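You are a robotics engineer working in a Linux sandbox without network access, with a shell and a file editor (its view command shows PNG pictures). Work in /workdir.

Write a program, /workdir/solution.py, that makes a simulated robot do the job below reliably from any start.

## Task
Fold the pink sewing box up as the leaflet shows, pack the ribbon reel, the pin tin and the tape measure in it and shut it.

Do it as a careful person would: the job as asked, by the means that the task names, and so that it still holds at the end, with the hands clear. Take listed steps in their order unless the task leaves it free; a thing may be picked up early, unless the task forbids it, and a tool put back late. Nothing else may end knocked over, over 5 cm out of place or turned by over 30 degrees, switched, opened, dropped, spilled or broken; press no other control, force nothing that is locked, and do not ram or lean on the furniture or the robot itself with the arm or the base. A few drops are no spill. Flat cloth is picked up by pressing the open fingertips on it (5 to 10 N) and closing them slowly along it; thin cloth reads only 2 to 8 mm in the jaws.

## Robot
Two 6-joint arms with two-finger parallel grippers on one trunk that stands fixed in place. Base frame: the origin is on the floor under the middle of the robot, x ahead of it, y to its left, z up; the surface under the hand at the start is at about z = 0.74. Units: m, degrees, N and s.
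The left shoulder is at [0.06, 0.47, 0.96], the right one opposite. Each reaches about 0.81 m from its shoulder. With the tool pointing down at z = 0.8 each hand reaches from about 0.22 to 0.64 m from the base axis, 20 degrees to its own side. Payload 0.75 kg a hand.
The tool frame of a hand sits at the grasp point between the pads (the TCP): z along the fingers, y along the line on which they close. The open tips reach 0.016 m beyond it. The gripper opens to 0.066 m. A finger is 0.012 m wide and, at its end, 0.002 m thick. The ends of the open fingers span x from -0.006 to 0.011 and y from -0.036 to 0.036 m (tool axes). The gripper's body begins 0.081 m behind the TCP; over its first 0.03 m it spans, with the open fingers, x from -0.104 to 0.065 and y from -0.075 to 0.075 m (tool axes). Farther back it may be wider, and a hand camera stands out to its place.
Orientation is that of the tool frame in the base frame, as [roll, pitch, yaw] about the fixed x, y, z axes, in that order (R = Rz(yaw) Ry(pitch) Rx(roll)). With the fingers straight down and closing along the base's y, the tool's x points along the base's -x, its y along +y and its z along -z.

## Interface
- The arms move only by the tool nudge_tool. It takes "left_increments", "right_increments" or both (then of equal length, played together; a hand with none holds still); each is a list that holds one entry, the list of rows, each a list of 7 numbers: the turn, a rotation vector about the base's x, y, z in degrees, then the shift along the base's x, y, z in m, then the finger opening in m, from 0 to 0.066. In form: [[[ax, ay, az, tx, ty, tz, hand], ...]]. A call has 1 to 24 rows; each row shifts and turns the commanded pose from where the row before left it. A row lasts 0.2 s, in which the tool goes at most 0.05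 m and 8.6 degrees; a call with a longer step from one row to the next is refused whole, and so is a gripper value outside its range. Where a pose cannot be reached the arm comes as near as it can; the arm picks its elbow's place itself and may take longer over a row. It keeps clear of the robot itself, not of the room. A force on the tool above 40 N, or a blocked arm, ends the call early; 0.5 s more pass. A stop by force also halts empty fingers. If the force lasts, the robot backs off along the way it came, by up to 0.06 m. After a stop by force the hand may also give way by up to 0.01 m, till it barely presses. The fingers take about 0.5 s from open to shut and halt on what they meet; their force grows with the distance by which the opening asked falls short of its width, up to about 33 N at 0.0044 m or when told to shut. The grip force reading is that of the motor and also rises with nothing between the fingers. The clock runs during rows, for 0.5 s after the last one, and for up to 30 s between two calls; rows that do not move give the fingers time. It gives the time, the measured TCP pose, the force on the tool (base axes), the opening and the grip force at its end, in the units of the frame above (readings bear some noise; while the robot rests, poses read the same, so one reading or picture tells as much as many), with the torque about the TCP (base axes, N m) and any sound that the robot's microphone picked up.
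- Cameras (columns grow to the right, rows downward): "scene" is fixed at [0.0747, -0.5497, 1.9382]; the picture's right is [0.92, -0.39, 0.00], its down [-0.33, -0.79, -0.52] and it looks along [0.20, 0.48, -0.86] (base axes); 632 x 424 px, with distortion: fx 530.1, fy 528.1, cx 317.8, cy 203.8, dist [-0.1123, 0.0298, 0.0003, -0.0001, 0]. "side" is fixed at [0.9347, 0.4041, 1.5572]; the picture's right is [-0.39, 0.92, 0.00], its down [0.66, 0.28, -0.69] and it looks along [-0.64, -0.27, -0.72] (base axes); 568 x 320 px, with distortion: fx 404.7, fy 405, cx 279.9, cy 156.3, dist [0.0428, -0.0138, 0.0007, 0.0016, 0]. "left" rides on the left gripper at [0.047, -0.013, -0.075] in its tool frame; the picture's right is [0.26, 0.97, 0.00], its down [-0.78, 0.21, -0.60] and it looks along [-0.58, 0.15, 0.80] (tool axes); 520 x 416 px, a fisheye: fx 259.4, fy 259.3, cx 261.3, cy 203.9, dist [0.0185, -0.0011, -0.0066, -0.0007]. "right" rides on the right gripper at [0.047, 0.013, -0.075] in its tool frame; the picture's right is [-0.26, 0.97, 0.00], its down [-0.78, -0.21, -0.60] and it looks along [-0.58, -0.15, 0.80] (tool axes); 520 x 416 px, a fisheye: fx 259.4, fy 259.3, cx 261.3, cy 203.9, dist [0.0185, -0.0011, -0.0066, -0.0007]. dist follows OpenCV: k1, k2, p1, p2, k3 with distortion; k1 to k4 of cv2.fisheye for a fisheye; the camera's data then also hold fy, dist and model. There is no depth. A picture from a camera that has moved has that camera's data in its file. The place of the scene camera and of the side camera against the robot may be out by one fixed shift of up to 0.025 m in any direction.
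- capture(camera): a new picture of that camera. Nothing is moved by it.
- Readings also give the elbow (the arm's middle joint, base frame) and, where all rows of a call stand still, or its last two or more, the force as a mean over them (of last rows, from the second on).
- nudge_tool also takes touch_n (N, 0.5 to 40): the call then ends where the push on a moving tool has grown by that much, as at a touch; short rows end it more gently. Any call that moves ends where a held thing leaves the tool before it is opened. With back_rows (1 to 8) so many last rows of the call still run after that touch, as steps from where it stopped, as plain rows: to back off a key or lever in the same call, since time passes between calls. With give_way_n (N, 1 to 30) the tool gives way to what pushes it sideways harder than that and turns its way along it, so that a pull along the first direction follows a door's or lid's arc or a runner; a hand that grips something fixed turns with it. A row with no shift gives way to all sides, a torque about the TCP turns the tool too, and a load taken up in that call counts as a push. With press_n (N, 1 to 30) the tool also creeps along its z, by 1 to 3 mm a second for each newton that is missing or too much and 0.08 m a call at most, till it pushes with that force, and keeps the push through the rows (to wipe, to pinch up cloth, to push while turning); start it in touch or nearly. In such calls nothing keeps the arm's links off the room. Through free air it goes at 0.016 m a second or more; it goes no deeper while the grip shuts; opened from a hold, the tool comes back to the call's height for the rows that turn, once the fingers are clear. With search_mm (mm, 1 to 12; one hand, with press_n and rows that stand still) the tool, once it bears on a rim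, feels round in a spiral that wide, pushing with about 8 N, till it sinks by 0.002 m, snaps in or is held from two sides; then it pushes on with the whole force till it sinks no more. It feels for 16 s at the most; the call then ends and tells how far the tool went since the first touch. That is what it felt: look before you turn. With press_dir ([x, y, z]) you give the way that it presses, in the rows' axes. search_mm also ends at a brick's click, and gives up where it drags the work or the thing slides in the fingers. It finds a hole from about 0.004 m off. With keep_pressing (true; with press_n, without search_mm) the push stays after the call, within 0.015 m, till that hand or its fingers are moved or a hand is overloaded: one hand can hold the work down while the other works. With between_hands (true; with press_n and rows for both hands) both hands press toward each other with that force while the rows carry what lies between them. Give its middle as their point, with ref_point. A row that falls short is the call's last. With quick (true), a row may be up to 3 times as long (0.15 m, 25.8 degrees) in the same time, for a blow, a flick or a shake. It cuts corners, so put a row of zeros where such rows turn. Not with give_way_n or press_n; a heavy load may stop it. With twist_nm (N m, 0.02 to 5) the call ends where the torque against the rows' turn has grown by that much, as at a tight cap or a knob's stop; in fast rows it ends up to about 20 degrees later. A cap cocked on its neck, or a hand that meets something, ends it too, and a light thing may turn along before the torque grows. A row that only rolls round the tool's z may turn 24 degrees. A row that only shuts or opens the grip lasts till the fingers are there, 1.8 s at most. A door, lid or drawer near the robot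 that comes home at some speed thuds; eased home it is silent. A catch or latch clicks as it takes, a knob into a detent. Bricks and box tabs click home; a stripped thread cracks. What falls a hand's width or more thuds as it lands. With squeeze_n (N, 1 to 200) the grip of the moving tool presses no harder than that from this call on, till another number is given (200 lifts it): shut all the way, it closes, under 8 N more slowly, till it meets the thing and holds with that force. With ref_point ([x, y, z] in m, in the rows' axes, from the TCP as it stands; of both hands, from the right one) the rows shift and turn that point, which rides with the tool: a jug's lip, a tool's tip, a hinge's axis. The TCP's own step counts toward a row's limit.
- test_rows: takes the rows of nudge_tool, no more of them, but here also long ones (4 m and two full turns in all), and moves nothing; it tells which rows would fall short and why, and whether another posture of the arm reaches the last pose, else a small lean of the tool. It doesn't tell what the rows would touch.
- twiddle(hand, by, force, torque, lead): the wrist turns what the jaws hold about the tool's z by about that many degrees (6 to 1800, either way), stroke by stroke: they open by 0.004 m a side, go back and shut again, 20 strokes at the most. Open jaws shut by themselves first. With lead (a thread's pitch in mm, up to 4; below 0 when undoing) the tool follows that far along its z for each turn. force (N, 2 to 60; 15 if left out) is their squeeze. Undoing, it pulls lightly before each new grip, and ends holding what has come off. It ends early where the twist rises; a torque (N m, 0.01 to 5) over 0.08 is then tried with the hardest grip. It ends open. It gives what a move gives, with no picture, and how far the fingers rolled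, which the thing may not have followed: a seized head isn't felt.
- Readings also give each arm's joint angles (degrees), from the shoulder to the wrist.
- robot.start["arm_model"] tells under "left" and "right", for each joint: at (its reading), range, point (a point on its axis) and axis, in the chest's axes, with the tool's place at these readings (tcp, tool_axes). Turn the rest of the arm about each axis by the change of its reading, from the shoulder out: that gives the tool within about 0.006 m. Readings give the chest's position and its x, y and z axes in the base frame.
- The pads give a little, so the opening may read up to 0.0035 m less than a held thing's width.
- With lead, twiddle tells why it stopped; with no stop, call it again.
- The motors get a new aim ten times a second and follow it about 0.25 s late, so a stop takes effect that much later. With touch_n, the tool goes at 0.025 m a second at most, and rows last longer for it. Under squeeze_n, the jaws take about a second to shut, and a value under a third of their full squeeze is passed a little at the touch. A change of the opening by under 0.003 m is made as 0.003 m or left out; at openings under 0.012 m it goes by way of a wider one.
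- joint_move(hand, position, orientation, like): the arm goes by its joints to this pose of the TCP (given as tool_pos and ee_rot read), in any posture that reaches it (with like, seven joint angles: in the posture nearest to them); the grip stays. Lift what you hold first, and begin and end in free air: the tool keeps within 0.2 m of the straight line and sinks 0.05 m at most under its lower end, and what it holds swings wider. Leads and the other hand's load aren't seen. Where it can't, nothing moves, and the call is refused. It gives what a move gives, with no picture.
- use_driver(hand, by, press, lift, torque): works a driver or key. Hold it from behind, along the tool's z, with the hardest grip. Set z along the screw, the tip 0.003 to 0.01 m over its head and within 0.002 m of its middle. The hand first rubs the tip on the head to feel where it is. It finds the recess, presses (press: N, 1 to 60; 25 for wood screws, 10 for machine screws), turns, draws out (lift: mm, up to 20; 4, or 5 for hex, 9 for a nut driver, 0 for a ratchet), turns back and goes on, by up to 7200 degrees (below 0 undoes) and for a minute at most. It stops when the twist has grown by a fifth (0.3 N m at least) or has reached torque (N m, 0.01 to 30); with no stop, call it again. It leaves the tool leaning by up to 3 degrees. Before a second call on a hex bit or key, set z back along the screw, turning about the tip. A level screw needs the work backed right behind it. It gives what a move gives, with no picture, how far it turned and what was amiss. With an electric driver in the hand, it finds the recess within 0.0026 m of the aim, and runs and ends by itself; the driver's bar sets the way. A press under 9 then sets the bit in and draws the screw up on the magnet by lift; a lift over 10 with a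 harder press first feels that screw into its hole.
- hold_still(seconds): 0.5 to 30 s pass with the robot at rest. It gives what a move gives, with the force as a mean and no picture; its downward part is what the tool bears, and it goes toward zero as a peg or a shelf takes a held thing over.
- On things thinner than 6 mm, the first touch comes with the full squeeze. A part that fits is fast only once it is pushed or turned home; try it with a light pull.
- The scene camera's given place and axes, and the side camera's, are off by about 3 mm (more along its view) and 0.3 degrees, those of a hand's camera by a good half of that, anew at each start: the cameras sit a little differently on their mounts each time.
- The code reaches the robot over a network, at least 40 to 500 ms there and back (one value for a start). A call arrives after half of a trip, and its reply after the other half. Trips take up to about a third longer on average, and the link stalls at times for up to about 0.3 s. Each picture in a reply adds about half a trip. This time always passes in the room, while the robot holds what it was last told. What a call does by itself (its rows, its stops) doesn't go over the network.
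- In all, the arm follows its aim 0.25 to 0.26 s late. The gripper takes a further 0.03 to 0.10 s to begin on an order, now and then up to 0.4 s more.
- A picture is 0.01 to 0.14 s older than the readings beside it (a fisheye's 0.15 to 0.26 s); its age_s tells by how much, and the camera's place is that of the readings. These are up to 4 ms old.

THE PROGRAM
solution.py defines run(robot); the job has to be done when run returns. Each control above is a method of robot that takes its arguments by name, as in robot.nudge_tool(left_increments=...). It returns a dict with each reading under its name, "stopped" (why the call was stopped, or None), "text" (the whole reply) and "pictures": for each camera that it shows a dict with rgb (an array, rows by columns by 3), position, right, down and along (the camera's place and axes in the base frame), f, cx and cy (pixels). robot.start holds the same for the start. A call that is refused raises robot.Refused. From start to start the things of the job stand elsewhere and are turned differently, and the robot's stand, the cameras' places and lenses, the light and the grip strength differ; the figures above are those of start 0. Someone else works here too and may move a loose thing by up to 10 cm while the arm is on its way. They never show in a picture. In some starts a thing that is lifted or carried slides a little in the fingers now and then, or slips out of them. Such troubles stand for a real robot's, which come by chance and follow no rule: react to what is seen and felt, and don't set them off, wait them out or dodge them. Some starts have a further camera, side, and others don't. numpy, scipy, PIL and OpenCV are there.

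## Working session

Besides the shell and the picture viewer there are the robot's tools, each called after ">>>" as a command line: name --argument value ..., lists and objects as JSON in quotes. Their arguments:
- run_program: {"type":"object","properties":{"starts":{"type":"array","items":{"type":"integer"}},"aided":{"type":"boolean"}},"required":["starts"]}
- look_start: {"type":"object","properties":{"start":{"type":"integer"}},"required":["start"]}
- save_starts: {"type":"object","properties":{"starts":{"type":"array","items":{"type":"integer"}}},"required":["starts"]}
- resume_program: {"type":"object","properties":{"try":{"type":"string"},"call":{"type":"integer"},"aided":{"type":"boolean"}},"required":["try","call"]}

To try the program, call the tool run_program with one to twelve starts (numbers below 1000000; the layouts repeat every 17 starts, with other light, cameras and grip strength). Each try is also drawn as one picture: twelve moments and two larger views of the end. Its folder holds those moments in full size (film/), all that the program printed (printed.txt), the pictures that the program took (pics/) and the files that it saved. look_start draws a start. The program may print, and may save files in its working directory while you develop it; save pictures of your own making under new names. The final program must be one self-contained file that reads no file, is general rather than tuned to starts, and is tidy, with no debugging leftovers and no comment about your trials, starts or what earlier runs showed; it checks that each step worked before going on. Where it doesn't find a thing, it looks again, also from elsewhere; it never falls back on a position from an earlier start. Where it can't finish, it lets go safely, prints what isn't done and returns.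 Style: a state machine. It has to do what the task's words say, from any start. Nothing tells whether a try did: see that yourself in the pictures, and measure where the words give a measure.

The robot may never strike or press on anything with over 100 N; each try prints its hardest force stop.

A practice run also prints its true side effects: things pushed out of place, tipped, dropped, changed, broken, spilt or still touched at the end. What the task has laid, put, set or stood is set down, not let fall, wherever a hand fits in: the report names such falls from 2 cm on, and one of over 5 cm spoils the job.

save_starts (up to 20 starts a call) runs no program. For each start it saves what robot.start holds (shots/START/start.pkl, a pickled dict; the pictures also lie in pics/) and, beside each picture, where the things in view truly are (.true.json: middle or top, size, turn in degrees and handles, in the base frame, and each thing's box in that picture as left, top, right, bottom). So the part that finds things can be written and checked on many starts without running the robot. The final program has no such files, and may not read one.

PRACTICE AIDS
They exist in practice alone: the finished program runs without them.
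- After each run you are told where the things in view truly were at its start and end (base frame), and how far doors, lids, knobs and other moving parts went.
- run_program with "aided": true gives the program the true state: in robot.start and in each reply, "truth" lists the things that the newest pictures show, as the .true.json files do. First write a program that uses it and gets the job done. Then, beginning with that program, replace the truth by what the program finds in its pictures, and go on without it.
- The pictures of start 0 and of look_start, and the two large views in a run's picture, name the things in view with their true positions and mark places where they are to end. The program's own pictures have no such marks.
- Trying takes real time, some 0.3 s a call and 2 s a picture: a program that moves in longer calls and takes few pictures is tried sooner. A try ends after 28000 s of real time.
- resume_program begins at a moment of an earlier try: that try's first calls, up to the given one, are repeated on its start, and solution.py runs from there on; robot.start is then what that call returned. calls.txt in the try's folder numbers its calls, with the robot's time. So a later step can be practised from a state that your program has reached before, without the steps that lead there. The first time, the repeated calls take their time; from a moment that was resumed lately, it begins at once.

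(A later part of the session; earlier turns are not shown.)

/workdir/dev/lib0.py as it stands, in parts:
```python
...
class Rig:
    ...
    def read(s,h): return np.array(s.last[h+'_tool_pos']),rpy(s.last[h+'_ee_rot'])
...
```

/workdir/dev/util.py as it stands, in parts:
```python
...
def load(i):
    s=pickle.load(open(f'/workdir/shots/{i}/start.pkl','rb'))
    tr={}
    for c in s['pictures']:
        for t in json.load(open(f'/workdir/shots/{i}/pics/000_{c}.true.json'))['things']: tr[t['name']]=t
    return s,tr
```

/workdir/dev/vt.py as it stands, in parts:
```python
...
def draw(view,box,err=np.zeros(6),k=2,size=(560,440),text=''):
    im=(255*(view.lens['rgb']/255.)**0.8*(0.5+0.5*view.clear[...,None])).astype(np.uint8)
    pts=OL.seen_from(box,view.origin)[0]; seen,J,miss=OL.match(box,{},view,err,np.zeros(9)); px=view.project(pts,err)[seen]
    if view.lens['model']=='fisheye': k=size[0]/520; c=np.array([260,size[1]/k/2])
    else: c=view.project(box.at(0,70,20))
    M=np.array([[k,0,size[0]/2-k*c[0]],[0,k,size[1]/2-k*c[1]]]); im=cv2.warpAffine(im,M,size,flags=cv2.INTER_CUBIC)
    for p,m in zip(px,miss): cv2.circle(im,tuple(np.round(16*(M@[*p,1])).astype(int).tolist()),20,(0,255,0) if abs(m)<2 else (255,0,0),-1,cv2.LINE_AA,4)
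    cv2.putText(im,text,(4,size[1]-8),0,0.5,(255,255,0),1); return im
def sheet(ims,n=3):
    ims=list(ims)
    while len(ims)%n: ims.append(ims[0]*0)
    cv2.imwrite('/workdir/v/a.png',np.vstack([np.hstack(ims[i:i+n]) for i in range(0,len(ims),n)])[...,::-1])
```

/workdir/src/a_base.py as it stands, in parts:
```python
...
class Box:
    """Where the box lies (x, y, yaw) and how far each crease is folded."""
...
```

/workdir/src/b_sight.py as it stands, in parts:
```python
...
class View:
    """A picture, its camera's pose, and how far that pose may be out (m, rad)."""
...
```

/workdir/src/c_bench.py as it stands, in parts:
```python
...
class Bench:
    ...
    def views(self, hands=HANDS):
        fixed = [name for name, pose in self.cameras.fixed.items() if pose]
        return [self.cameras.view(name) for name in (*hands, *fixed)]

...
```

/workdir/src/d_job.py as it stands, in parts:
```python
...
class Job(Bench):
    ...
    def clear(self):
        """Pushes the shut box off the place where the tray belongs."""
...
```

>>> run_program --starts '[16,4,9,1,14,2]' --aided true

```text
start 16: the program ran to its end; ended at 214 s after 146 calls; force stops 0; side effects: notions tray was pushed out of place; picture: runs/039_start16/film.png
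truly, at the start (base frame, m): pink sewing box middle [0.5, 0.267, 0.741], turned -9.0 degrees; ribbon reel middle [0.505, -0.165, 0.753], turned -133.0 degrees; pink sewing box inside top [0.5, 0.268, 0.743], turned -9.0 degrees; pin tin middle [0.434, -0.118, 0.753], turned -119.0 degrees; tape measure middle [0.362, -0.074, 0.753], turned -113.0 degrees; notions tray middle [0.434, -0.118, 0.744], turned -123.0 degrees; pink sewing box left side middle [0.385, 0.284, 0.741], turned to 0.0 degrees (shut 90.0, open 0.0); pink sewing box back wall middle [0.518, 0.387, 0.741], turned to -0.0 degrees (shut 90.0, open 0.0); pink sewing box left back ear middle [0.403, 0.403, 0.741], turned to 0.0 degrees (shut 90.0, open 0.0); pink sewing box front wall middle [0.482, 0.147, 0.741], turned to -0.0 degrees (shut 90.0, open 0.0); pink sewing box left front ear middle [0.367, 0.163, 0.741], turned to -0.0 degrees (shut 90.0, open 0.0); pink sewing box right side middle [0.615, 0.249, 0.741], turned to 0.0 degrees (shut 90.0, open 0.0); pink sewing box wall top middle [0.478, 0.119, 0.741], turned to -0.0 degrees (shut 90.0, open 0.0); pink sewing box right back ear middle [0.633, 0.369, 0.741], turned to 0.0 degrees (shut 90.0, open 0.0); pink sewing box inner wall middle [0.474, 0.092, 0.741], turned to 0.0 degrees (shut 90.0, open 0.0); pink sewing box right front ear middle [0.597, 0.128, 0.741], turned to -0.0 degrees (shut 90.0, open 0.0)
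truly, at the end (base frame, m): pink sewing box middle [0.464, 0.125, 0.742], turned 7.0 degrees; ribbon reel middle [0.505, -0.297, 0.753], turned -134.0 degrees; pink sewing box inside top [0.463, 0.127, 0.743], turned 7.0 degrees; pin tin middle [0.434, -0.25, 0.753], turned -120.0 degrees; tape measure middle [0.363, -0.205, 0.753], turned -114.0 degrees; notions tray middle [0.434, -0.25, 0.744], turned -124.0 degrees; pink sewing box left side middle [0.349, 0.11, 0.745], turned to 8.0 degrees (shut 90.0, open 0.0); pink sewing box right side middle [0.556, 0.137, 0.766], turned to 86.3 degrees (shut 90.0, open 0.0); pink sewing box left back ear middle [0.333, 0.23, 0.745], turned to 0.9 degrees (shut 90.0, open 0.0); pink sewing box left front ear middle [0.365, -0.011, 0.745], turned to 0.0 degrees (shut 90.0, open 0.0); pink sewing box back wall middle [0.448, 0.245, 0.742], turned to 0.0 degrees (shut 90.0, open 0.0); pink sewing box front wall middle [0.479, 0.005, 0.742], turned to 0.3 degrees (shut 90.0, open 0.0); pink sewing box right back ear middle [0.545, 0.257, 0.766], turned to -10.7 degrees (shut 90.0, open 0.0); pink sewing box wall top middle [0.483, -0.023, 0.742], turned to -0.0 degrees (shut 90.0, open 0.0); pink sewing box right front ear middle [0.577, 0.017, 0.766], turned to -10.7 degrees (shut 90.0, open 0.0); pink sewing box inner wall middle [0.487, -0.05, 0.742], turned to -0.0 degrees (shut 90.0, open 0.0)
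truly, parts that move: pink sewing box left side turns from 90 (shut) to 0 (open) degrees: 0 at the start, 0 to 26.9 on the way, 8 at the end; pink sewing box back wall turns from 90 (shut) to 0 (open) degrees: -0 at the start, -0 to 8.2 on the way, 0 at the end; pink sewing box left back ear turns from 90 (shut) to 0 (open) degrees: 0 at the start, 0 to 0.9 on the way, 0.9 at the end; pink sewing box front wall turns from 90 (shut) to 0 (open) degrees: -0 at the start, -0 to 4.1 on the way, 0.3 at the end; pink sewing box left front ear turns from 90 (shut) to 0 (open) degrees: -0 at the start, -0.1 to -0 on the way, 0 at the end; pink sewing box right side turns from 90 (shut) to 0 (open) degrees: 0 at the start, 0 to 145.3 on the way, 86.3 at the end; pink sewing box wall top turns from 90 (shut) to 0 (open) degrees: -0 at the start, -0 to -0 on the way, -0 at the end; pink sewing box right back ear turns from 90 (shut) to 0 (open) degrees: 0 at the start, -24.9 to 0.1 on the way, -10.7 at the end
Traceback (most recent call last):
  File "solution.py", line 1931, in run
    try: _run0(_Counted(robot))
         ~~~~~^^^^^^^^^^^^^^^^^
  File "solution.py", line 1792, in run
    getattr(job, step)(*details)
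    ~~~~~~~~~~~~~~~~~~^^^^^^^^^^
  File "solution.py", line 1913, in _step
    try: return f(job, *a)
                ~^^^^^^^^^
  File "solution.py", line 1269, in side
    self.look({('side', k): 84})
    ~~~~~~~~~^^^^^^^^^^^^^^^^^^^
  File "solution.py", line 938, in look
    fit = self.measure(self.views(), expect)
  File "solution.py", line 1877, in _log
    r = f(s, *a, **k); after(s, r, first, before, _time.process_time() - t0, *a, **k); return r
  File "solution.py", line 922, in measure
    others = [angle - 15, angle + 15] + [self.box.angles[name]] * (abs(self.box.angles[name] - angle) > 30)
                                        ~~~~~~~~~~~~~~~~~~~~~~~~^~~~~~~~~~~~~~~~~~~~~~~~~~~~~~~~~~~~~~~~~~~
TypeError: can't multiply sequence by non-int of type 'numpy.bool'

start 4: the program ran to its end; ended at 207 s after 126 calls; force stops 0; side effects: none; picture: runs/039_start4/film.png
truly, at the start (base frame, m): pink sewing box middle [0.326, 0.126, 0.741], turned 20.0 degrees; ribbon reel middle [0.433, -0.242, 0.753], turned -54.0 degrees; pink sewing box inside top [0.326, 0.128, 0.743], turned 20.0 degrees; pin tin middle [0.373, -0.303, 0.753], turned -40.0 degrees; tape measure middle [0.316, -0.365, 0.753], turned -34.0 degrees; notions tray middle [0.373, -0.303, 0.744], turned -44.0 degrees; pink sewing box left front ear middle [0.259, -0.029, 0.741], turned to -0.0 degrees (shut 90.0, open 0.0); pink sewing box left side middle [0.217, 0.086, 0.741], turned to 0.0 degrees (shut 90.0, open 0.0); pink sewing box front wall middle [0.368, 0.012, 0.741], turned to -0.0 degrees (shut 90.0, open 0.0); pink sewing box wall top middle [0.378, -0.014, 0.741], turned to -0.0 degrees (shut 90.0, open 0.0); pink sewing box inner wall middle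 [0.387, -0.04, 0.741], turned to 0.0 degrees (shut 90.0, open 0.0); pink sewing box right front ear middle [0.477, 0.051, 0.741], turned to -0.0 degrees (shut 90.0, open 0.0); pink sewing box right side middle [0.436, 0.166, 0.741], turned to 0.0 degrees (shut 90.0, open 0.0); pink sewing box left back ear middle [0.176, 0.2, 0.741], turned to 0.0 degrees (shut 90.0, open 0.0); black test lead middle [0.705, -0.386, 0.758]; red test lead middle [0.702, -0.304, 0.758]
truly, at the end (base frame, m): pink sewing box middle [0.337, 0.125, 0.742], turned 8.0 degrees; ribbon reel middle [0.433, -0.242, 0.753], turned -54.0 degrees; pink sewing box inside top [0.337, 0.126, 0.743], turned 8.0 degrees; pin tin middle [0.373, -0.303, 0.753], turned -40.0 degrees; tape measure middle [0.316, -0.365, 0.753], turned -34.0 degrees; notions tray middle [0.373, -0.303, 0.744], turned -44.0 degrees; pink sewing box left side middle [0.222, 0.108, 0.744], turned to 6.7 degrees (shut 90.0, open 0.0); pink sewing box right side middle [0.43, 0.138, 0.766], turned to 85.0 degrees (shut 90.0, open 0.0); pink sewing box front wall middle [0.354, 0.004, 0.742], turned to 0.3 degrees (shut 90.0, open 0.0); pink sewing box left front ear middle [0.24, -0.013, 0.744], turned to 0.0 degrees (shut 90.0, open 0.0); pink sewing box back wall middle [0.32, 0.245, 0.741], turned to -0.0 degrees (shut 90.0, open 0.0); pink sewing box left back ear middle [0.206, 0.228, 0.745], turned to 0.7 degrees (shut 90.0, open 0.0); pink sewing box right front ear middle [0.451, 0.017, 0.766], turned to -7.6 degrees (shut 90.0, open 0.0); pink sewing box wall top middle [0.358, -0.023, 0.742], turned to -0.0 degrees (shut 90.0, open 0.0); pink sewing box right back ear middle [0.417, 0.257, 0.766], turned to -7.6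 degrees (shut 90.0, open 0.0); pink sewing box inner wall middle [0.362, -0.05, 0.742], turned to -0.0 degrees (shut 90.0, open 0.0)
truly, parts that move: pink sewing box left front ear turns from 90 (shut) to 0 (open) degrees: -0 at the start, -0 to -0 on the way, 0 at the end; pink sewing box left side turns from 90 (shut) to 0 (open) degrees: 0 at the start, 0 to 23.8 on the way, 6.7 at the end; pink sewing box front wall turns from 90 (shut) to 0 (open) degrees: -0 at the start, -0 to 4.2 on the way, 0.3 at the end; pink sewing box wall top turns from 90 (shut) to 0 (open) degrees: -0 at the start, -0 to -0 on the way, -0 at the end; pink sewing box inner wall turns from 90 (shut) to 0 (open) degrees: 0 at the start, 0 to 0 on the way, -0 at the end; pink sewing box right front ear turns from 90 (shut) to 0 (open) degrees: -0 at the start, -20.7 to 0.3 on the way, -7.6 at the end; pink sewing box right side turns from 90 (shut) to 0 (open) degrees: 0 at the start, 0 to 143.6 on the way, 85 at the end; pink sewing box left back ear turns from 90 (shut) to 0 (open) degrees: 0 at the start, 0 to 0.7 on the way, 0.7 at the end
Traceback (most recent call last):
  File "solution.py", line 1931, in run
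    try: _run0(_Counted(robot))
         ~~~~~^^^^^^^^^^^^^^^^^
  File "solution.py", line 1792, in run
    getattr(job, step)(*details)
    ~~~~~~~~~~~~~~~~~~^^^^^^^^^^
  File "solution.py", line 1913, in _step
    try: return f(job, *a)
                ~^^^^^^^^^
  File "solution.py", line 1269, in side
    self.look({('side', k): 84})
    ~~~~~~~~~^^^^^^^^^^^^^^^^^^^
  File "solution.py", line 938, in look
    fit = self.measure(self.views(), expect)
  File "solution.py", line 1877, in _log
    r = f(s, *a, **k); after(s, r, first, before, _time.process_time() - t0, *a, **k); return r
  File "solution.py", line 922, in measure
    others = [angle - 15, angle + 15] + [self.box.angles[name]] * (abs(self.box.angles[name] - angle) > 30)
                                        ~~~~~~~~~~~~~~~~~~~~~~~~^~~~~~~~~~~~~~~~~~~~~~~~~~~~~~~~~~~~~~~~~~~
TypeError: can't multiply sequence by non-int of type 'numpy.bool'

start 9: the program ran to its end; ended at 187 s after 129 calls; force stops 0; side effects: none; picture: runs/039_start9/film.png
truly, at the start (base frame, m): pink sewing box middle [0.355, 0.049, 0.741], turned -3.0 degrees; ribbon reel middle [0.357, -0.297, 0.753], turned 52.0 degrees; pink sewing box inside top [0.355, 0.051, 0.743], turned -3.0 degrees; pin tin middle [0.432, -0.336, 0.753], turned 66.0 degrees; tape measure middle [0.508, -0.373, 0.753], turned 72.0 degrees; notions tray middle [0.432, -0.336, 0.744], turned 62.0 degrees; pink sewing box left side middle [0.239, 0.055, 0.741], turned to 0.0 degrees (shut 90.0, open 0.0); pink sewing box left front ear middle [0.232, -0.067, 0.741], turned to -0.0 degrees (shut 90.0, open 0.0); pink sewing box front wall middle [0.348, -0.072, 0.741], turned to -0.0 degrees (shut 90.0, open 0.0);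 pink sewing box wall top middle [0.347, -0.1, 0.741], turned to -0.0 degrees (shut 90.0, open 0.0); pink sewing box inner wall middle [0.346, -0.127, 0.741], turned to 0.0 degrees (shut 90.0, open 0.0); pink sewing box left back ear middle [0.245, 0.176, 0.741], turned to 0.0 degrees (shut 90.0, open 0.0); pink sewing box back wall middle [0.361, 0.17, 0.741], turned to -0.0 degrees (shut 90.0, open 0.0); pink sewing box right side middle [0.471, 0.043, 0.741], turned to 0.0 degrees (shut 90.0, open 0.0); pink sewing box right front ear middle [0.464, -0.079, 0.741], turned to -0.0 degrees (shut 90.0, open 0.0); pink sewing box right back ear middle [0.476, 0.164, 0.741], turned to 0.0 degrees (shut 90.0, open 0.0)
truly, at the end (base frame, m): pink sewing box middle [0.359, 0.122, 0.742], turned 9.0 degrees; ribbon reel middle [0.357, -0.297, 0.753], turned 52.0 degrees; pink sewing box inside top [0.359, 0.124, 0.743], turned 9.0 degrees; pin tin middle [0.432, -0.336, 0.753], turned 66.0 degrees; tape measure middle [0.508, -0.373, 0.753], turned 72.0 degrees; notions tray middle [0.432, -0.336, 0.744], turned 62.0 degrees; pink sewing box right side middle [0.453, 0.136, 0.766], turned to 80.8 degrees (shut 90.0, open 0.0); pink sewing box left side middle [0.244, 0.105, 0.745], turned to 7.5 degrees (shut 90.0, open 0.0); pink sewing box front wall middle [0.377, 0.002, 0.742], turned to 0.1 degrees (shut 90.0, open 0.0); pink sewing box back wall middle [0.341, 0.242, 0.742], turned to 0.0 degrees (shut 90.0, open 0.0); pink sewing box inner wall middle [0.385, -0.053, 0.742], turned to -0.0 degrees (shut 90.0, open 0.0); pink sewing box right front ear middle [0.472, 0.015, 0.766], turned to -0.8 degrees (shut 90.0, open 0.0); pink sewing box left front ear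 middle [0.263, -0.017, 0.745], turned to 0.0 degrees (shut 90.0, open 0.0); pink sewing box right back ear middle [0.436, 0.256, 0.766], turned to -0.8 degrees (shut 90.0, open 0.0); pink sewing box left back ear middle [0.227, 0.224, 0.745], turned to 0.8 degrees (shut 90.0, open 0.0); pink sewing box wall top middle [0.381, -0.026, 0.742], turned to -0.0 degrees (shut 90.0, open 0.0)
truly, parts that move: pink sewing box left side turns from 90 (shut) to 0 (open) degrees: 0 at the start, 0 to 25.8 on the way, 7.5 at the end; pink sewing box left front ear turns from 90 (shut) to 0 (open) degrees: -0 at the start, -0.1 to -0 on the way, 0 at the end; pink sewing box front wall turns from 90 (shut) to 0 (open) degrees: -0 at the start, -0 to 4.3 on the way, 0.1 at the end; pink sewing box wall top turns from 90 (shut) to 0 (open) degrees: -0 at the start, -0 to -0 on the way, -0 at the end; pink sewing box inner wall turns from 90 (shut) to 0 (open) degrees: 0 at the start, 0 to 0 on the way, -0 at the end; pink sewing box left back ear turns from 90 (shut) to 0 (open) degrees: 0 at the start, 0 to 0.8 on the way, 0.8 at the end; pink sewing box back wall turns from 90 (shut) to 0 (open) degrees: -0 at the start, -0 to 8.9 on the way, 0 at the end; pink sewing box right side turns from 90 (shut) to 0 (open) degrees: 0 at the start, 0 to 137 on the way, 80.8 at the end
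Traceback (most recent call last):
  File "solution.py", line 1931, in run
    try: _run0(_Counted(robot))
         ~~~~~^^^^^^^^^^^^^^^^^
  File "solution.py", line 1792, in run
    getattr(job, step)(*details)
    ~~~~~~~~~~~~~~~~~~^^^^^^^^^^
  File "solution.py", line 1913, in _step
    try: return f(job, *a)
                ~^^^^^^^^^
  File "solution.py", line 1269, in side
    self.look({('side', k): 84})
    ~~~~~~~~~^^^^^^^^^^^^^^^^^^^
  File "solution.py", line 938, in look
    fit = self.measure(self.views(), expect)
  File "solution.py", line 1877, in _log
    r = f(s, *a, **k); after(s, r, first, before, _time.process_time() - t0, *a, **k); return r
  File "solution.py", line 922, in measure
    others = [angle - 15, angle + 15] + [self.box.angles[name]] * (abs(self.box.angles[name] - angle) > 30)
                                        ~~~~~~~~~~~~~~~~~~~~~~~~^~~~~~~~~~~~~~~~~~~~~~~~~~~~~~~~~~~~~~~~~~~
TypeError: can't multiply sequence by non-int of type 'numpy.bool'

start 1: the program ran to its end; ended at 217 s after 144 calls; force stops 0; side effects: none; picture: runs/039_start1/film.png
truly, at the start (base frame, m): pink sewing box middle [0.434, 0.162, 0.741], turned 10.0 degrees; ribbon reel middle [0.472, -0.26, 0.753], turned 107.0 degrees; pink sewing box inside top [0.433, 0.164, 0.743], turned 10.0 degrees; pin tin middle [0.548, -0.222, 0.753], turned 121.0 degrees; tape measure middle [0.623, -0.182, 0.753], turned 127.0 degrees; pink sewing box left front ear middle [0.34, 0.022, 0.741], turned to -0.0 degrees (shut 90.0, open 0.0); pink sewing box left side middle [0.319, 0.143, 0.741], turned to 0.0 degrees (shut 90.0, open 0.0); notions tray middle [0.548, -0.222, 0.744], turned 117.0 degrees; pink sewing box front wall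 middle [0.454, 0.042, 0.741], turned to -0.0 degrees (shut 90.0, open 0.0); pink sewing box wall top middle [0.459, 0.015, 0.741], turned to -0.0 degrees (shut 90.0, open 0.0); pink sewing box left back ear middle [0.299, 0.262, 0.741], turned to 0.0 degrees (shut 90.0, open 0.0); pink sewing box inner wall middle [0.463, -0.012, 0.741], turned to 0.0 degrees (shut 90.0, open 0.0); pink sewing box back wall middle [0.413, 0.282, 0.741], turned to -0.0 degrees (shut 90.0, open 0.0); pink sewing box right front ear middle [0.569, 0.061, 0.741], turned to -0.0 degrees (shut 90.0, open 0.0); pink sewing box right side middle [0.548, 0.181, 0.741], turned to 0.0 degrees (shut 90.0, open 0.0)
truly, at the end (base frame, m): pink sewing box middle [0.395, 0.127, 0.742], turned 6.0 degrees; ribbon reel middle [0.472, -0.26, 0.753], turned 107.0 degrees; pink sewing box inside top [0.395, 0.129, 0.743], turned 6.0 degrees; pin tin middle [0.548, -0.222, 0.753], turned 121.0 degrees; tape measure middle [0.623, -0.182, 0.753], turned 127.0 degrees; notions tray middle [0.548, -0.222, 0.744], turned 117.0 degrees; pink sewing box left side middle [0.28, 0.115, 0.745], turned to 7.6 degrees (shut 90.0, open 0.0); pink sewing box right side middle [0.487, 0.137, 0.766], turned to 87.1 degrees (shut 90.0, open 0.0); pink sewing box front wall middle [0.408, 0.006, 0.742], turned to 0.2 degrees (shut 90.0, open 0.0); pink sewing box left front ear middle [0.293, -0.007, 0.745], turned to 0.0 degrees (shut 90.0, open 0.0); pink sewing box left back ear middle [0.267, 0.235, 0.745], turned to 0.7 degrees (shut 90.0, open 0.0); pink sewing box back wall middle [0.382, 0.248, 0.741], turned to -0.0 degrees (shut 90.0, open 0.0); pink sewing box right front ear middle [0.506, 0.017, 0.766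], turned to -12.4 degrees (shut 90.0, open 0.0); pink sewing box wall top middle [0.411, -0.021, 0.742], turned to -0.0 degrees (shut 90.0, open 0.0); pink sewing box inner wall middle [0.414, -0.049, 0.742], turned to -0.0 degrees (shut 90.0, open 0.0); pink sewing box right back ear middle [0.48, 0.257, 0.766], turned to -12.4 degrees (shut 90.0, open 0.0)
truly, parts that move: pink sewing box left front ear turns from 90 (shut) to 0 (open) degrees: -0 at the start, -0 to -0 on the way, 0 at the end; pink sewing box left side turns from 90 (shut) to 0 (open) degrees: 0 at the start, 0 to 25.5 on the way, 7.6 at the end; pink sewing box front wall turns from 90 (shut) to 0 (open) degrees: -0 at the start, -0 to 4.4 on the way, 0.2 at the end; pink sewing box wall top turns from 90 (shut) to 0 (open) degrees: -0 at the start, -0 to -0 on the way, -0 at the end; pink sewing box left back ear turns from 90 (shut) to 0 (open) degrees: 0 at the start, 0 to 0.7 on the way, 0.7 at the end; pink sewing box inner wall turns from 90 (shut) to 0 (open) degrees: 0 at the start, 0 to 0 on the way, -0 at the end; pink sewing box back wall turns from 90 (shut) to 0 (open) degrees: -0 at the start, -0 to 9 on the way, -0 at the end; pink sewing box right front ear turns from 90 (shut) to 0 (open) degrees: -0 at the start, -27.9 to 0.5 on the way, -12.4 at the end
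Traceback (most recent call last):
  File "solution.py", line 1931, in run
    try: _run0(_Counted(robot))
         ~~~~~^^^^^^^^^^^^^^^^^
  File "solution.py", line 1792, in run
    getattr(job, step)(*details)
    ~~~~~~~~~~~~~~~~~~^^^^^^^^^^
  File "solution.py", line 1913, in _step
    try: return f(job, *a)
                ~^^^^^^^^^
  File "solution.py", line 1269, in side
    self.look({('side', k): 84})
    ~~~~~~~~~^^^^^^^^^^^^^^^^^^^
  File "solution.py", line 938, in look
    fit = self.measure(self.views(), expect)
  File "solution.py", line 1877, in _log
    r = f(s, *a, **k); after(s, r, first, before, _time.process_time() - t0, *a, **k); return r
  File "solution.py", line 922, in measure
    others = [angle - 15, angle + 15] + [self.box.angles[name]] * (abs(self.box.angles[name] - angle) > 30)
                                        ~~~~~~~~~~~~~~~~~~~~~~~~^~~~~~~~~~~~~~~~~~~~~~~~~~~~~~~~~~~~~~~~~~~
TypeError: can't multiply sequence by non-int of type 'numpy.bool'

start 14: the program ran to its end; ended at 201 s after 118 calls; force stops 0; side effects: none; picture: runs/039_start14/film.png
truly, at the start (base frame, m): pink sewing box middle [0.478, 0.197, 0.741], turned -1.0 degrees; ribbon reel middle [0.31, -0.194, 0.753], turned 94.0 degrees; pink sewing box inside top [0.478, 0.198, 0.743], turned -1.0 degrees; pin tin middle [0.393, -0.173, 0.753], turned 108.0 degrees; tape measure middle [0.474, -0.15, 0.753], turned 114.0 degrees; notions tray middle [0.393, -0.173, 0.744], turned 104.0 degrees; pink sewing box left front ear middle [0.359, 0.077, 0.741], turned to -0.0 degrees (shut 90.0, open 0.0); pink sewing box left side middle [0.362, 0.199, 0.741], turned to 0.0 degrees (shut 90.0, open 0.0); pink sewing box wall top middle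 [0.474, 0.047, 0.741], turned to -0.0 degrees (shut 90.0, open 0.0); pink sewing box front wall middle [0.475, 0.075, 0.741], turned to -0.0 degrees (shut 90.0, open 0.0); pink sewing box inner wall middle [0.474, 0.02, 0.741], turned to 0.0 degrees (shut 90.0, open 0.0); pink sewing box left back ear middle [0.364, 0.32, 0.741], turned to 0.0 degrees (shut 90.0, open 0.0); pink sewing box right front ear middle [0.591, 0.072, 0.741], turned to -0.0 degrees (shut 90.0, open 0.0)
truly, at the end (base frame, m): pink sewing box middle [0.439, 0.142, 0.742], turned 9.0 degrees; ribbon reel middle [0.31, -0.194, 0.753], turned 94.0 degrees; pink sewing box inside top [0.439, 0.143, 0.743], turned 9.0 degrees; pin tin middle [0.393, -0.173, 0.753], turned 108.0 degrees; tape measure middle [0.474, -0.15, 0.753], turned 114.0 degrees; notions tray middle [0.393, -0.173, 0.744], turned 104.0 degrees; pink sewing box left side middle [0.325, 0.124, 0.745], turned to 8.2 degrees (shut 90.0, open 0.0); pink sewing box right side middle [0.531, 0.156, 0.766], turned to 86.0 degrees (shut 90.0, open 0.0); pink sewing box front wall middle [0.458, 0.022, 0.742], turned to 0.3 degrees (shut 90.0, open 0.0); pink sewing box left front ear middle [0.344, 0.003, 0.745], turned to 0.0 degrees (shut 90.0, open 0.0); pink sewing box right front ear middle [0.555, 0.036, 0.766], turned to -9.5 degrees (shut 90.0, open 0.0); pink sewing box back wall middle [0.421, 0.262, 0.741], turned to -0.0 degrees (shut 90.0, open 0.0); pink sewing box left back ear middle [0.307, 0.243, 0.745], turned to 0.8 degrees (shut 90.0, open 0.0); pink sewing box wall top middle [0.462, -0.006, 0.742], turned to -0.0 degrees (shut 90.0, open 0.0); pink sewing box right back ear middle [0.518, 0.276, 0.766],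 turned to -9.5 degrees (shut 90.0, open 0.0); pink sewing box inner wall middle [0.466, -0.033, 0.742], turned to -0.0 degrees (shut 90.0, open 0.0)
truly, parts that move: pink sewing box left front ear turns from 90 (shut) to 0 (open) degrees: -0 at the start, -0.1 to -0 on the way, 0 at the end; pink sewing box left side turns from 90 (shut) to 0 (open) degrees: 0 at the start, 0 to 26.7 on the way, 8.2 at the end; pink sewing box wall top turns from 90 (shut) to 0 (open) degrees: -0 at the start, -0 to -0 on the way, -0 at the end; pink sewing box front wall turns from 90 (shut) to 0 (open) degrees: -0 at the start, -0 to 4 on the way, 0.3 at the end; pink sewing box inner wall turns from 90 (shut) to 0 (open) degrees: 0 at the start, 0 to 0 on the way, -0 at the end; pink sewing box left back ear turns from 90 (shut) to 0 (open) degrees: 0 at the start, 0 to 0.8 on the way, 0.8 at the end; pink sewing box right front ear turns from 90 (shut) to 0 (open) degrees: -0 at the start, -23.8 to 0.2 on the way, -9.5 at the end; pink sewing box left lid wing turns from 90 (shut) to 0 (open) degrees: 0 at the start, 0 to 2.2 on the way, 1.4 at the end
Traceback (most recent call last):
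  File "solution.py", line 1931, in run
    try: _run0(_Counted(robot))
         ~~~~~^^^^^^^^^^^^^^^^^
  File "solution.py", line 1792, in run
    getattr(job, step)(*details)
    ~~~~~~~~~~~~~~~~~~^^^^^^^^^^
  File "solution.py", line 1913, in _step
    try: return f(job, *a)
                ~^^^^^^^^^
  File "solution.py", line 1269, in side
    self.look({('side', k): 84})
    ~~~~~~~~~^^^^^^^^^^^^^^^^^^^
  File "solution.py", line 938, in look
    fit = self.measure(self.views(), expect)
  File "solution.py", line 1877, in _log
    r = f(s, *a, **k); after(s, r, first, before, _time.process_time() - t0, *a, **k); return r
  File "solution.py", line 922, in measure
    others = [angle - 15, angle + 15] + [self.box.angles[name]] * (abs(self.box.angles[name] - angle) > 30)
                                        ~~~~~~~~~~~~~~~~~~~~~~~~^~~~~~~~~~~~~~~~~~~~~~~~~~~~~~~~~~~~~~~~~~~
TypeError: can't multiply sequence by non-int of type 'numpy.bool'

start 2: the program ran to its end; ended at 231 s after 129 calls; force stops 0; side effects: none; picture: runs/039_start2/film.png
truly, at the start (base frame, m): pink sewing box middle [0.386, 0.127, 0.741], turned -16.0 degrees; ribbon reel middle [0.514, -0.287, 0.753], turned -111.0 degrees; pink sewing box inside top [0.387, 0.129, 0.743], turned -16.0 degrees; pin tin middle [0.431, -0.272, 0.753], turned -97.0 degrees; tape measure middle [0.347, -0.258, 0.753], turned -91.0 degrees; pink sewing box front wall middle [0.352, 0.011, 0.741], turned to -0.0 degrees (shut 90.0, open 0.0); pink sewing box wall top middle [0.344, -0.016, 0.741], turned to -0.0 degrees (shut 90.0, open 0.0); pink sewing box inner wall middle [0.336, -0.043, 0.741], turned to 0.0 degrees (shut 90.0, open 0.0); pink sewing box left front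 ear middle [0.24, 0.042, 0.741], turned to -0.0 degrees (shut 90.0, open 0.0); pink sewing box left side middle [0.275, 0.16, 0.741], turned to 0.0 degrees (shut 90.0, open 0.0); notions tray middle [0.431, -0.272, 0.744], turned -101.0 degrees; pink sewing box right front ear middle [0.463, -0.023, 0.741], turned to -0.0 degrees (shut 90.0, open 0.0); pink sewing box right side middle [0.498, 0.094, 0.741], turned to 0.0 degrees (shut 90.0, open 0.0); pink sewing box back wall middle [0.42, 0.243, 0.741], turned to -0.0 degrees (shut 90.0, open 0.0); pink sewing box left back ear middle [0.309, 0.275, 0.741], turned to 0.0 degrees (shut 90.0, open 0.0); pink sewing box right back ear middle [0.531, 0.21, 0.741], turned to 0.0 degrees (shut 90.0, open 0.0)
truly, at the end (base frame, m): pink sewing box middle [0.37, 0.126, 0.742], turned 8.0 degrees; ribbon reel middle [0.514, -0.287, 0.753], turned -111.0 degrees; pink sewing box inside top [0.369, 0.128, 0.743], turned 8.0 degrees; pin tin middle [0.431, -0.272, 0.753], turned -97.0 degrees; tape measure middle [0.347, -0.258, 0.753], turned -91.0 degrees; notions tray middle [0.431, -0.272, 0.744], turned -101.0 degrees; pink sewing box left side middle [0.255, 0.11, 0.745], turned to 7.6 degrees (shut 90.0, open 0.0); pink sewing box right side middle [0.462, 0.14, 0.766], turned to 85.3 degrees (shut 90.0, open 0.0); pink sewing box front wall middle [0.387, 0.006, 0.742], turned to 0.1 degrees (shut 90.0, open 0.0); pink sewing box left front ear middle [0.272, -0.011, 0.745], turned to 0.0 degrees (shut 90.0, open 0.0); pink sewing box back wall middle [0.352, 0.246, 0.742], turned to -0.0 degrees (shut 90.0, open 0.0); pink sewing box left back ear middle [0.238, 0.229, 0.745], turned to 0.7 degrees (shut 90.0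, open 0.0); pink sewing box right front ear middle [0.484, 0.019, 0.766], turned to -7.9 degrees (shut 90.0, open 0.0); pink sewing box wall top middle [0.391, -0.021, 0.742], turned to -0.0 degrees (shut 90.0, open 0.0); pink sewing box inner wall middle [0.395, -0.049, 0.742], turned to -0.0 degrees (shut 90.0, open 0.0); pink sewing box right back ear middle [0.449, 0.259, 0.766], turned to -7.9 degrees (shut 90.0, open 0.0)
truly, parts that move: pink sewing box front wall turns from 90 (shut) to 0 (open) degrees: -0 at the start, -0 to 4.5 on the way, 0.1 at the end; pink sewing box wall top turns from 90 (shut) to 0 (open) degrees: -0 at the start, -0 to -0 on the way, -0 at the end; pink sewing box inner wall turns from 90 (shut) to 0 (open) degrees: 0 at the start, 0 to 0 on the way, -0 at the end; pink sewing box left front ear turns from 90 (shut) to 0 (open) degrees: -0 at the start, -0 to -0 on the way, 0 at the end; pink sewing box left side turns from 90 (shut) to 0 (open) degrees: 0 at the start, 0 to 25.4 on the way, 7.6 at the end; pink sewing box right front ear turns from 90 (shut) to 0 (open) degrees: -0 at the start, -20.9 to 0.6 on the way, -7.9 at the end; pink sewing box right side turns from 90 (shut) to 0 (open) degrees: 0 at the start, 0 to 143.7 on the way, 85.3 at the end; pink sewing box back wall turns from 90 (shut) to 0 (open) degrees: -0 at the start, -0 to 8.6 on the way, -0 at the end
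Traceback (most recent call last):
  File "solution.py", line 1931, in run
    try: _run0(_Counted(robot))
         ~~~~~^^^^^^^^^^^^^^^^^
  File "solution.py", line 1792, in run
    getattr(job, step)(*details)
    ~~~~~~~~~~~~~~~~~~^^^^^^^^^^
  File "solution.py", line 1913, in _step
    try: return f(job, *a)
                ~^^^^^^^^^
  File "solution.py", line 1269, in side
    self.look({('side', k): 84})
    ~~~~~~~~~^^^^^^^^^^^^^^^^^^^
  File "solution.py", line 938, in look
    fit = self.measure(self.views(), expect)
  File "solution.py", line 1877, in _log
    r = f(s, *a, **k); after(s, r, first, before, _time.process_time() - t0, *a, **k); return r
  File "solution.py", line 922, in measure
    others = [angle - 15, angle + 15] + [self.box.angles[name]] * (abs(self.box.angles[name] - angle) > 30)
                                        ~~~~~~~~~~~~~~~~~~~~~~~~^~~~~~~~~~~~~~~~~~~~~~~~~~~~~~~~~~~~~~~~~~~
TypeError: can't multiply sequence by non-int of type 'numpy.bool'
```

```bash
cd /workdir; grep -vE "^ [ ]?[0-9]+ [0-9]+s|vantage" runs/039_start16/out.txt | cut -c1-150 | sed 's/array//; s/  */ /g'; for s in 4 9 1 14 2; do echo "# $s"; grep -E "== call|!!" runs/039_start$s/out.txt | sed 's/== call [0-9]* //' | tr '\n' ';'; echo;  grep -E "sight" runs/039_start$s/out.txt | tail -1; done
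```

```text
== call 0 0s calibrate 
 sight v6 left 1 discord 1.6 [ 0. 0.3 0.3 -3.2 0.4 -0.3] (499 274 -8.6) d(-1 7 0.4)
 sight v7 right 2 discord 1.3 [ 0.2 -0.2 -0.2 -2.1 1.8 -2.3] (497 265 -8.6) d(-3 -2 0.4)
 sight v8 left 3 discord 1.6 [ 0.6 0. 0.2 -3.2 1.4 0.8] (494 269 -7.8) d(-6 2 1.2)
 sight v9 right 4 discord 2.1 [ 0.8 0.1 -0.4 -2.7 1.4 -2.1] (496 268 -7.9) d(-4 1 1.1)
 sight v10 left 5 discord 2.2 [ 0.6 0.2 -0. -3.2 1.5 0.7] (495 268 -7.9) d(-5 1 1.1)
 sight v11 right 6 discord 2.4 [ 0.9 0.1 -0.3 -2.9 1.5 -1.7] (495 268 -8.1) d(-5 1 0.9)
 sight v12 left 7 discord 2.4 [ 0.7 0.1 0.1 -3.3 1.4 0.3] (495 268 -8.2) d(-5 1 0.8)
 sight v13 right 8 discord 2.5 [ 1. 0.3 -0.5 -2.9 1.4 -1.4] (495 268 -8.3) d(-5 1 0.7)
== call 21 21s survey 
 find ribbon reel v16 [ 502. -164. 0.] truth (([ 505., -165., 753.]), -133.0, 0)
 find pin tin v16 [436. -95. 148.] truth (([ 434., -118., 753.]), -119.0, 0)
 find tape measure v16 [359. -73. 0.] truth (([362., -74., 753.]), -113.0, 0)
 find tray v19 [ 429.9 -115.5 57. ] truth (([ 434., -118., 744.]), -123.0, 0)
== call 29 26s drag [ 429.9 -245.5 57. ]
 find tray v22 [ 429.9 -115.5 57. ] truth (([ 434., -118., 744.]), -123.0, 0)
 find ribbon reel v22 [ 502.9 -164.5 0. ] truth (([ 505., -165., 753.]), -133.0, 0)
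 find pin tin v22 [ 429.9 -117.5 64. ] truth (([ 434., -118., 753.]), -119.0, 0)
 find tape measure v22 [358.9 -71.5 0. ] truth (([362., -74., 753.]), -113.0, 0)
 choose drag:1182 right [0 0 15] 6 things cpu 0.0 
 find tray v25 [ 429.9 -247.9 57. ] truth (([ 434., -250., 744.]), -124.0, 0)
 find ribbon reel v25 [ 502.9 -297.5 0. ] truth (([ 505., -297., 753.]), -134.0, 0)
 find pin tin v25 [ 430.9 -250.5 64. ] truth (([ 434., -250., 753.]), -120.0, 0)
 find tape measure v25 [ 359.9 -203.5 0. ] truth (([ 363., -205., 753.]), -114.0, 0)
== call 42 43s slide [455.3 125. 10. ]
 choose slide:1217 left [[30 290] 0 0] 49 straight cpu 0.0 
 glance v28 [-0. 1.1 -0. ] vs truth [-4.7 2. 0.7]
 LOOK 0 v31 share 0.72 found 425 cpu 0.1 (433 150 2.0) d(-3 -1 -0.0)
== call 58 65s slide [455.3 125. 10. ]
 choose slide:1217 left [[0 -60] 5 0] 12 reach cpu 0.0 
 glance v35 [-0.7 1.8 -0. ] vs truth [-3.9 1.2 -0. ]
 LOOK 1 v38 share 0.71 found 440 cpu 0.1 (458 127 7.4) d(-4 1 0.4)
== call 72 80s crease -1 
 choose __init__<side_edge<crease:1234 right [[-141 -20] 16 24 90] 12 reach cpu 0.0 
 choose hold_down<crease:1235 left [110 -20 18 132] 15 reach cpu 0.0 
 glance v42 [ 1.8 -0.3 0.2] vs truth [-4.3 2. -0.4]
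 LOOK 2 v45 share 0.73 found 453 cpu 0.5 (459 126 7.5) d(-4 1 -0.5) s+:8/8
== call 94 117s crease 1 
 choose __init__<side_edge<crease:1234 left [[141 40] 16 44 90] 13 shoulder cpu 0.0 
 choose hold_down<crease:1235 right [-110 40 42 -131] 12 straight cpu 0.0 
 glance v49 [1.2 2.2 0. ] vs truth [-3.5 1.7 0.5]
 LOOK 3 v52 share 0.72 found 447 cpu 0.4 (460 127 7.2) d(-4 1 0.2) s+:11/12 s-:9/8
== call 117 160s side 1 
 choose __init__<side_edge<side:1248 left [[141 40] 16 44 90] 11 shoulder cpu 0.0 
 choose hold_down<side:1250 right [0 -50 36 -131] 11 reach cpu 0.0 
 glance v56 [-0.9 -0. 0.1] vs truth [-4.6 1.8 0.3]
 !! CRASH Traceback (most recent call last):
 File "solution.py", line 1931, in run
 try: _run0(_Counted(robot))
 ~~~~~^^^^^^^^^^^^^^^^^
 File "solution.py", line 1792, in run
 getattr(job, step)(*details)
 ~~~~~~~~~~~~~~~~~~^^^^^^^^^^
 File "solution.py", line 1913, in _step
 try: return f(job, *a)
 ~^^^^^^^^^
 File "solution.py", line 1269, in side
 self.look({('side', k): 84})
 ~~~~~~~~~^^^^^^^^^^^^^^^^^^^
 File "solution.py", line 938, in look
 fit = self.measure(self.views(), expect)
 File "solution.py", line 1877, in _log
 r = f(s, *a, **k); after(s, r, first, before, _time.process_time() - t0, *a, **k); return r
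 File "solution.py", line 922, in measure
 others = [angle - 15, angle + 15] + [self.box.angles[name]] * (abs(self.box.angles[name] - angle) > 30)
 ~~~~~~~~~~~~~~~~~~~~~~~~^~~~~~~~~~~~~~~~~~~~~~~~~~~~~~~~~~~~~~~~~~~
TypeError: can't multiply sequence by non-int of type 'numpy.bool'

== end call 146 214s cpu 8 (464 125 7.0) s+:86 f+:-11 b+:-11 s-:8
# 4
0s calibrate ;24s survey ;30s slide [375. 125.  10.];50s crease -1 ;91s slide [342.8 125.   10. ];109s crease 1 ;153s side 1 ;   !! CRASH Traceback (most recent call last):;
  sight v13 right 8 discord 1.7 [ 0.  -0.6  0.3  1.1 -1.4  5.1] (328 126 20.2) d(2 0 0.2)
# 9
0s calibrate ;20s survey ;25s slide [375. 125.  10.];43s slide [375. 125.  10.];58s crease -1 ;94s crease 1 ;137s side 1 ;   !! CRASH Traceback (most recent call last):;
  sight v13 right 8 discord 1.5 [ 0.   0.   0.1 -1.4 -0.6  1.9] (358 46 -2.7) d(3 -3 0.3)
# 1
0s calibrate ;22s survey ;28s slide [392.8 125.   10. ];48s crease -1 ;85s crease 1 ;130s slide [392.8 125.   10. ];145s slide [392.8 125.   10. ];162s side 1 ;   !! CRASH Traceback (most recent call last):;
  sight v13 right 8 discord 1.4 [-0.1  0.3 -0.4 -0.3  1.3  2.7] (433 161 9.6) d(-1 -1 -0.4)
# 14
0s calibrate ;25s survey ;31s slide [445.9 125.   10. ];52s crease -1 ;94s crease 1 ;140s side 1 ;   !! CRASH Traceback (most recent call last):;
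  sight v13 right 8 discord 1.9 [ 0.3  0.1 -0.  -3.4 -0.2  3.3] (486 188 -1.6) d(8 -9 -0.6)
# 2
0s calibrate ;27s survey ;34s slide [375. 125.  10.];57s slide [375. 125.  10.];76s crease -1 ;121s crease 1 ;168s side 1 ;   !! CRASH Traceback (most recent call last):;
  sight v13 right 8 discord 2.4 [ 0.3  0.9 -0.9 -3.3  1.2  2.7] (390 124 -16.3) d(4 -3 -0.3)
```

```bash
cd /workdir && cat >> dev/vt.py <<'E'
def runlog(run): return pickle.load(open(sorted(glob.glob('/workdir/runs/'+run))[-1]+'/views.pkl','rb'))
def mkview(d):
    v=View(dict(d['lens'],rgb=cv2.imdecode(d['png'],1)),d['pose']); v.doubt=d['doubt']; v.clear=np.float32(cv2.imdecode(d['clear'],0)); v.d=d; return v
E
cat > lk.py <<'E'
"""lk.py RUNGLOB lN|vN ... : draws looks (all their views) or single views"""
exec(open('/workdir/dev/vt.py').read())
ims=[]
for a in sys.argv[1:]:
    if a[0] not in 'lv': L=runlog(a); continue
    if a[0]=='l':
        n,*sel=a[1:].split(':'); l=L['looks'][int(n)]
        for i in ([l['views'][int(c)] for c in sel[0]] if sel else l['views']): ims.append(draw(mkview(L['views'][i]),Box(*l['after']),size=(500,390),text=f"{a} v{i} {L['views'][i]['cam']}"))
    else:
        d=L['views'][int(a[1:])]; v=mkview(d); im=(255*(v.lens['rgb']/255.)**0.8*(0.6+0.4*v.clear[...,None])).astype(np.uint8); im=cv2.resize(im,(500,390)); cv2.putText(im,a+' '+d['cam'],(4,382),0,0.5,(255,255,0),1); ims.append(im)
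sheet(ims,min(3,len(ims)))
E
python3 lk.py 039_start16 v16 v22 l3
```

```text
(no output)
```

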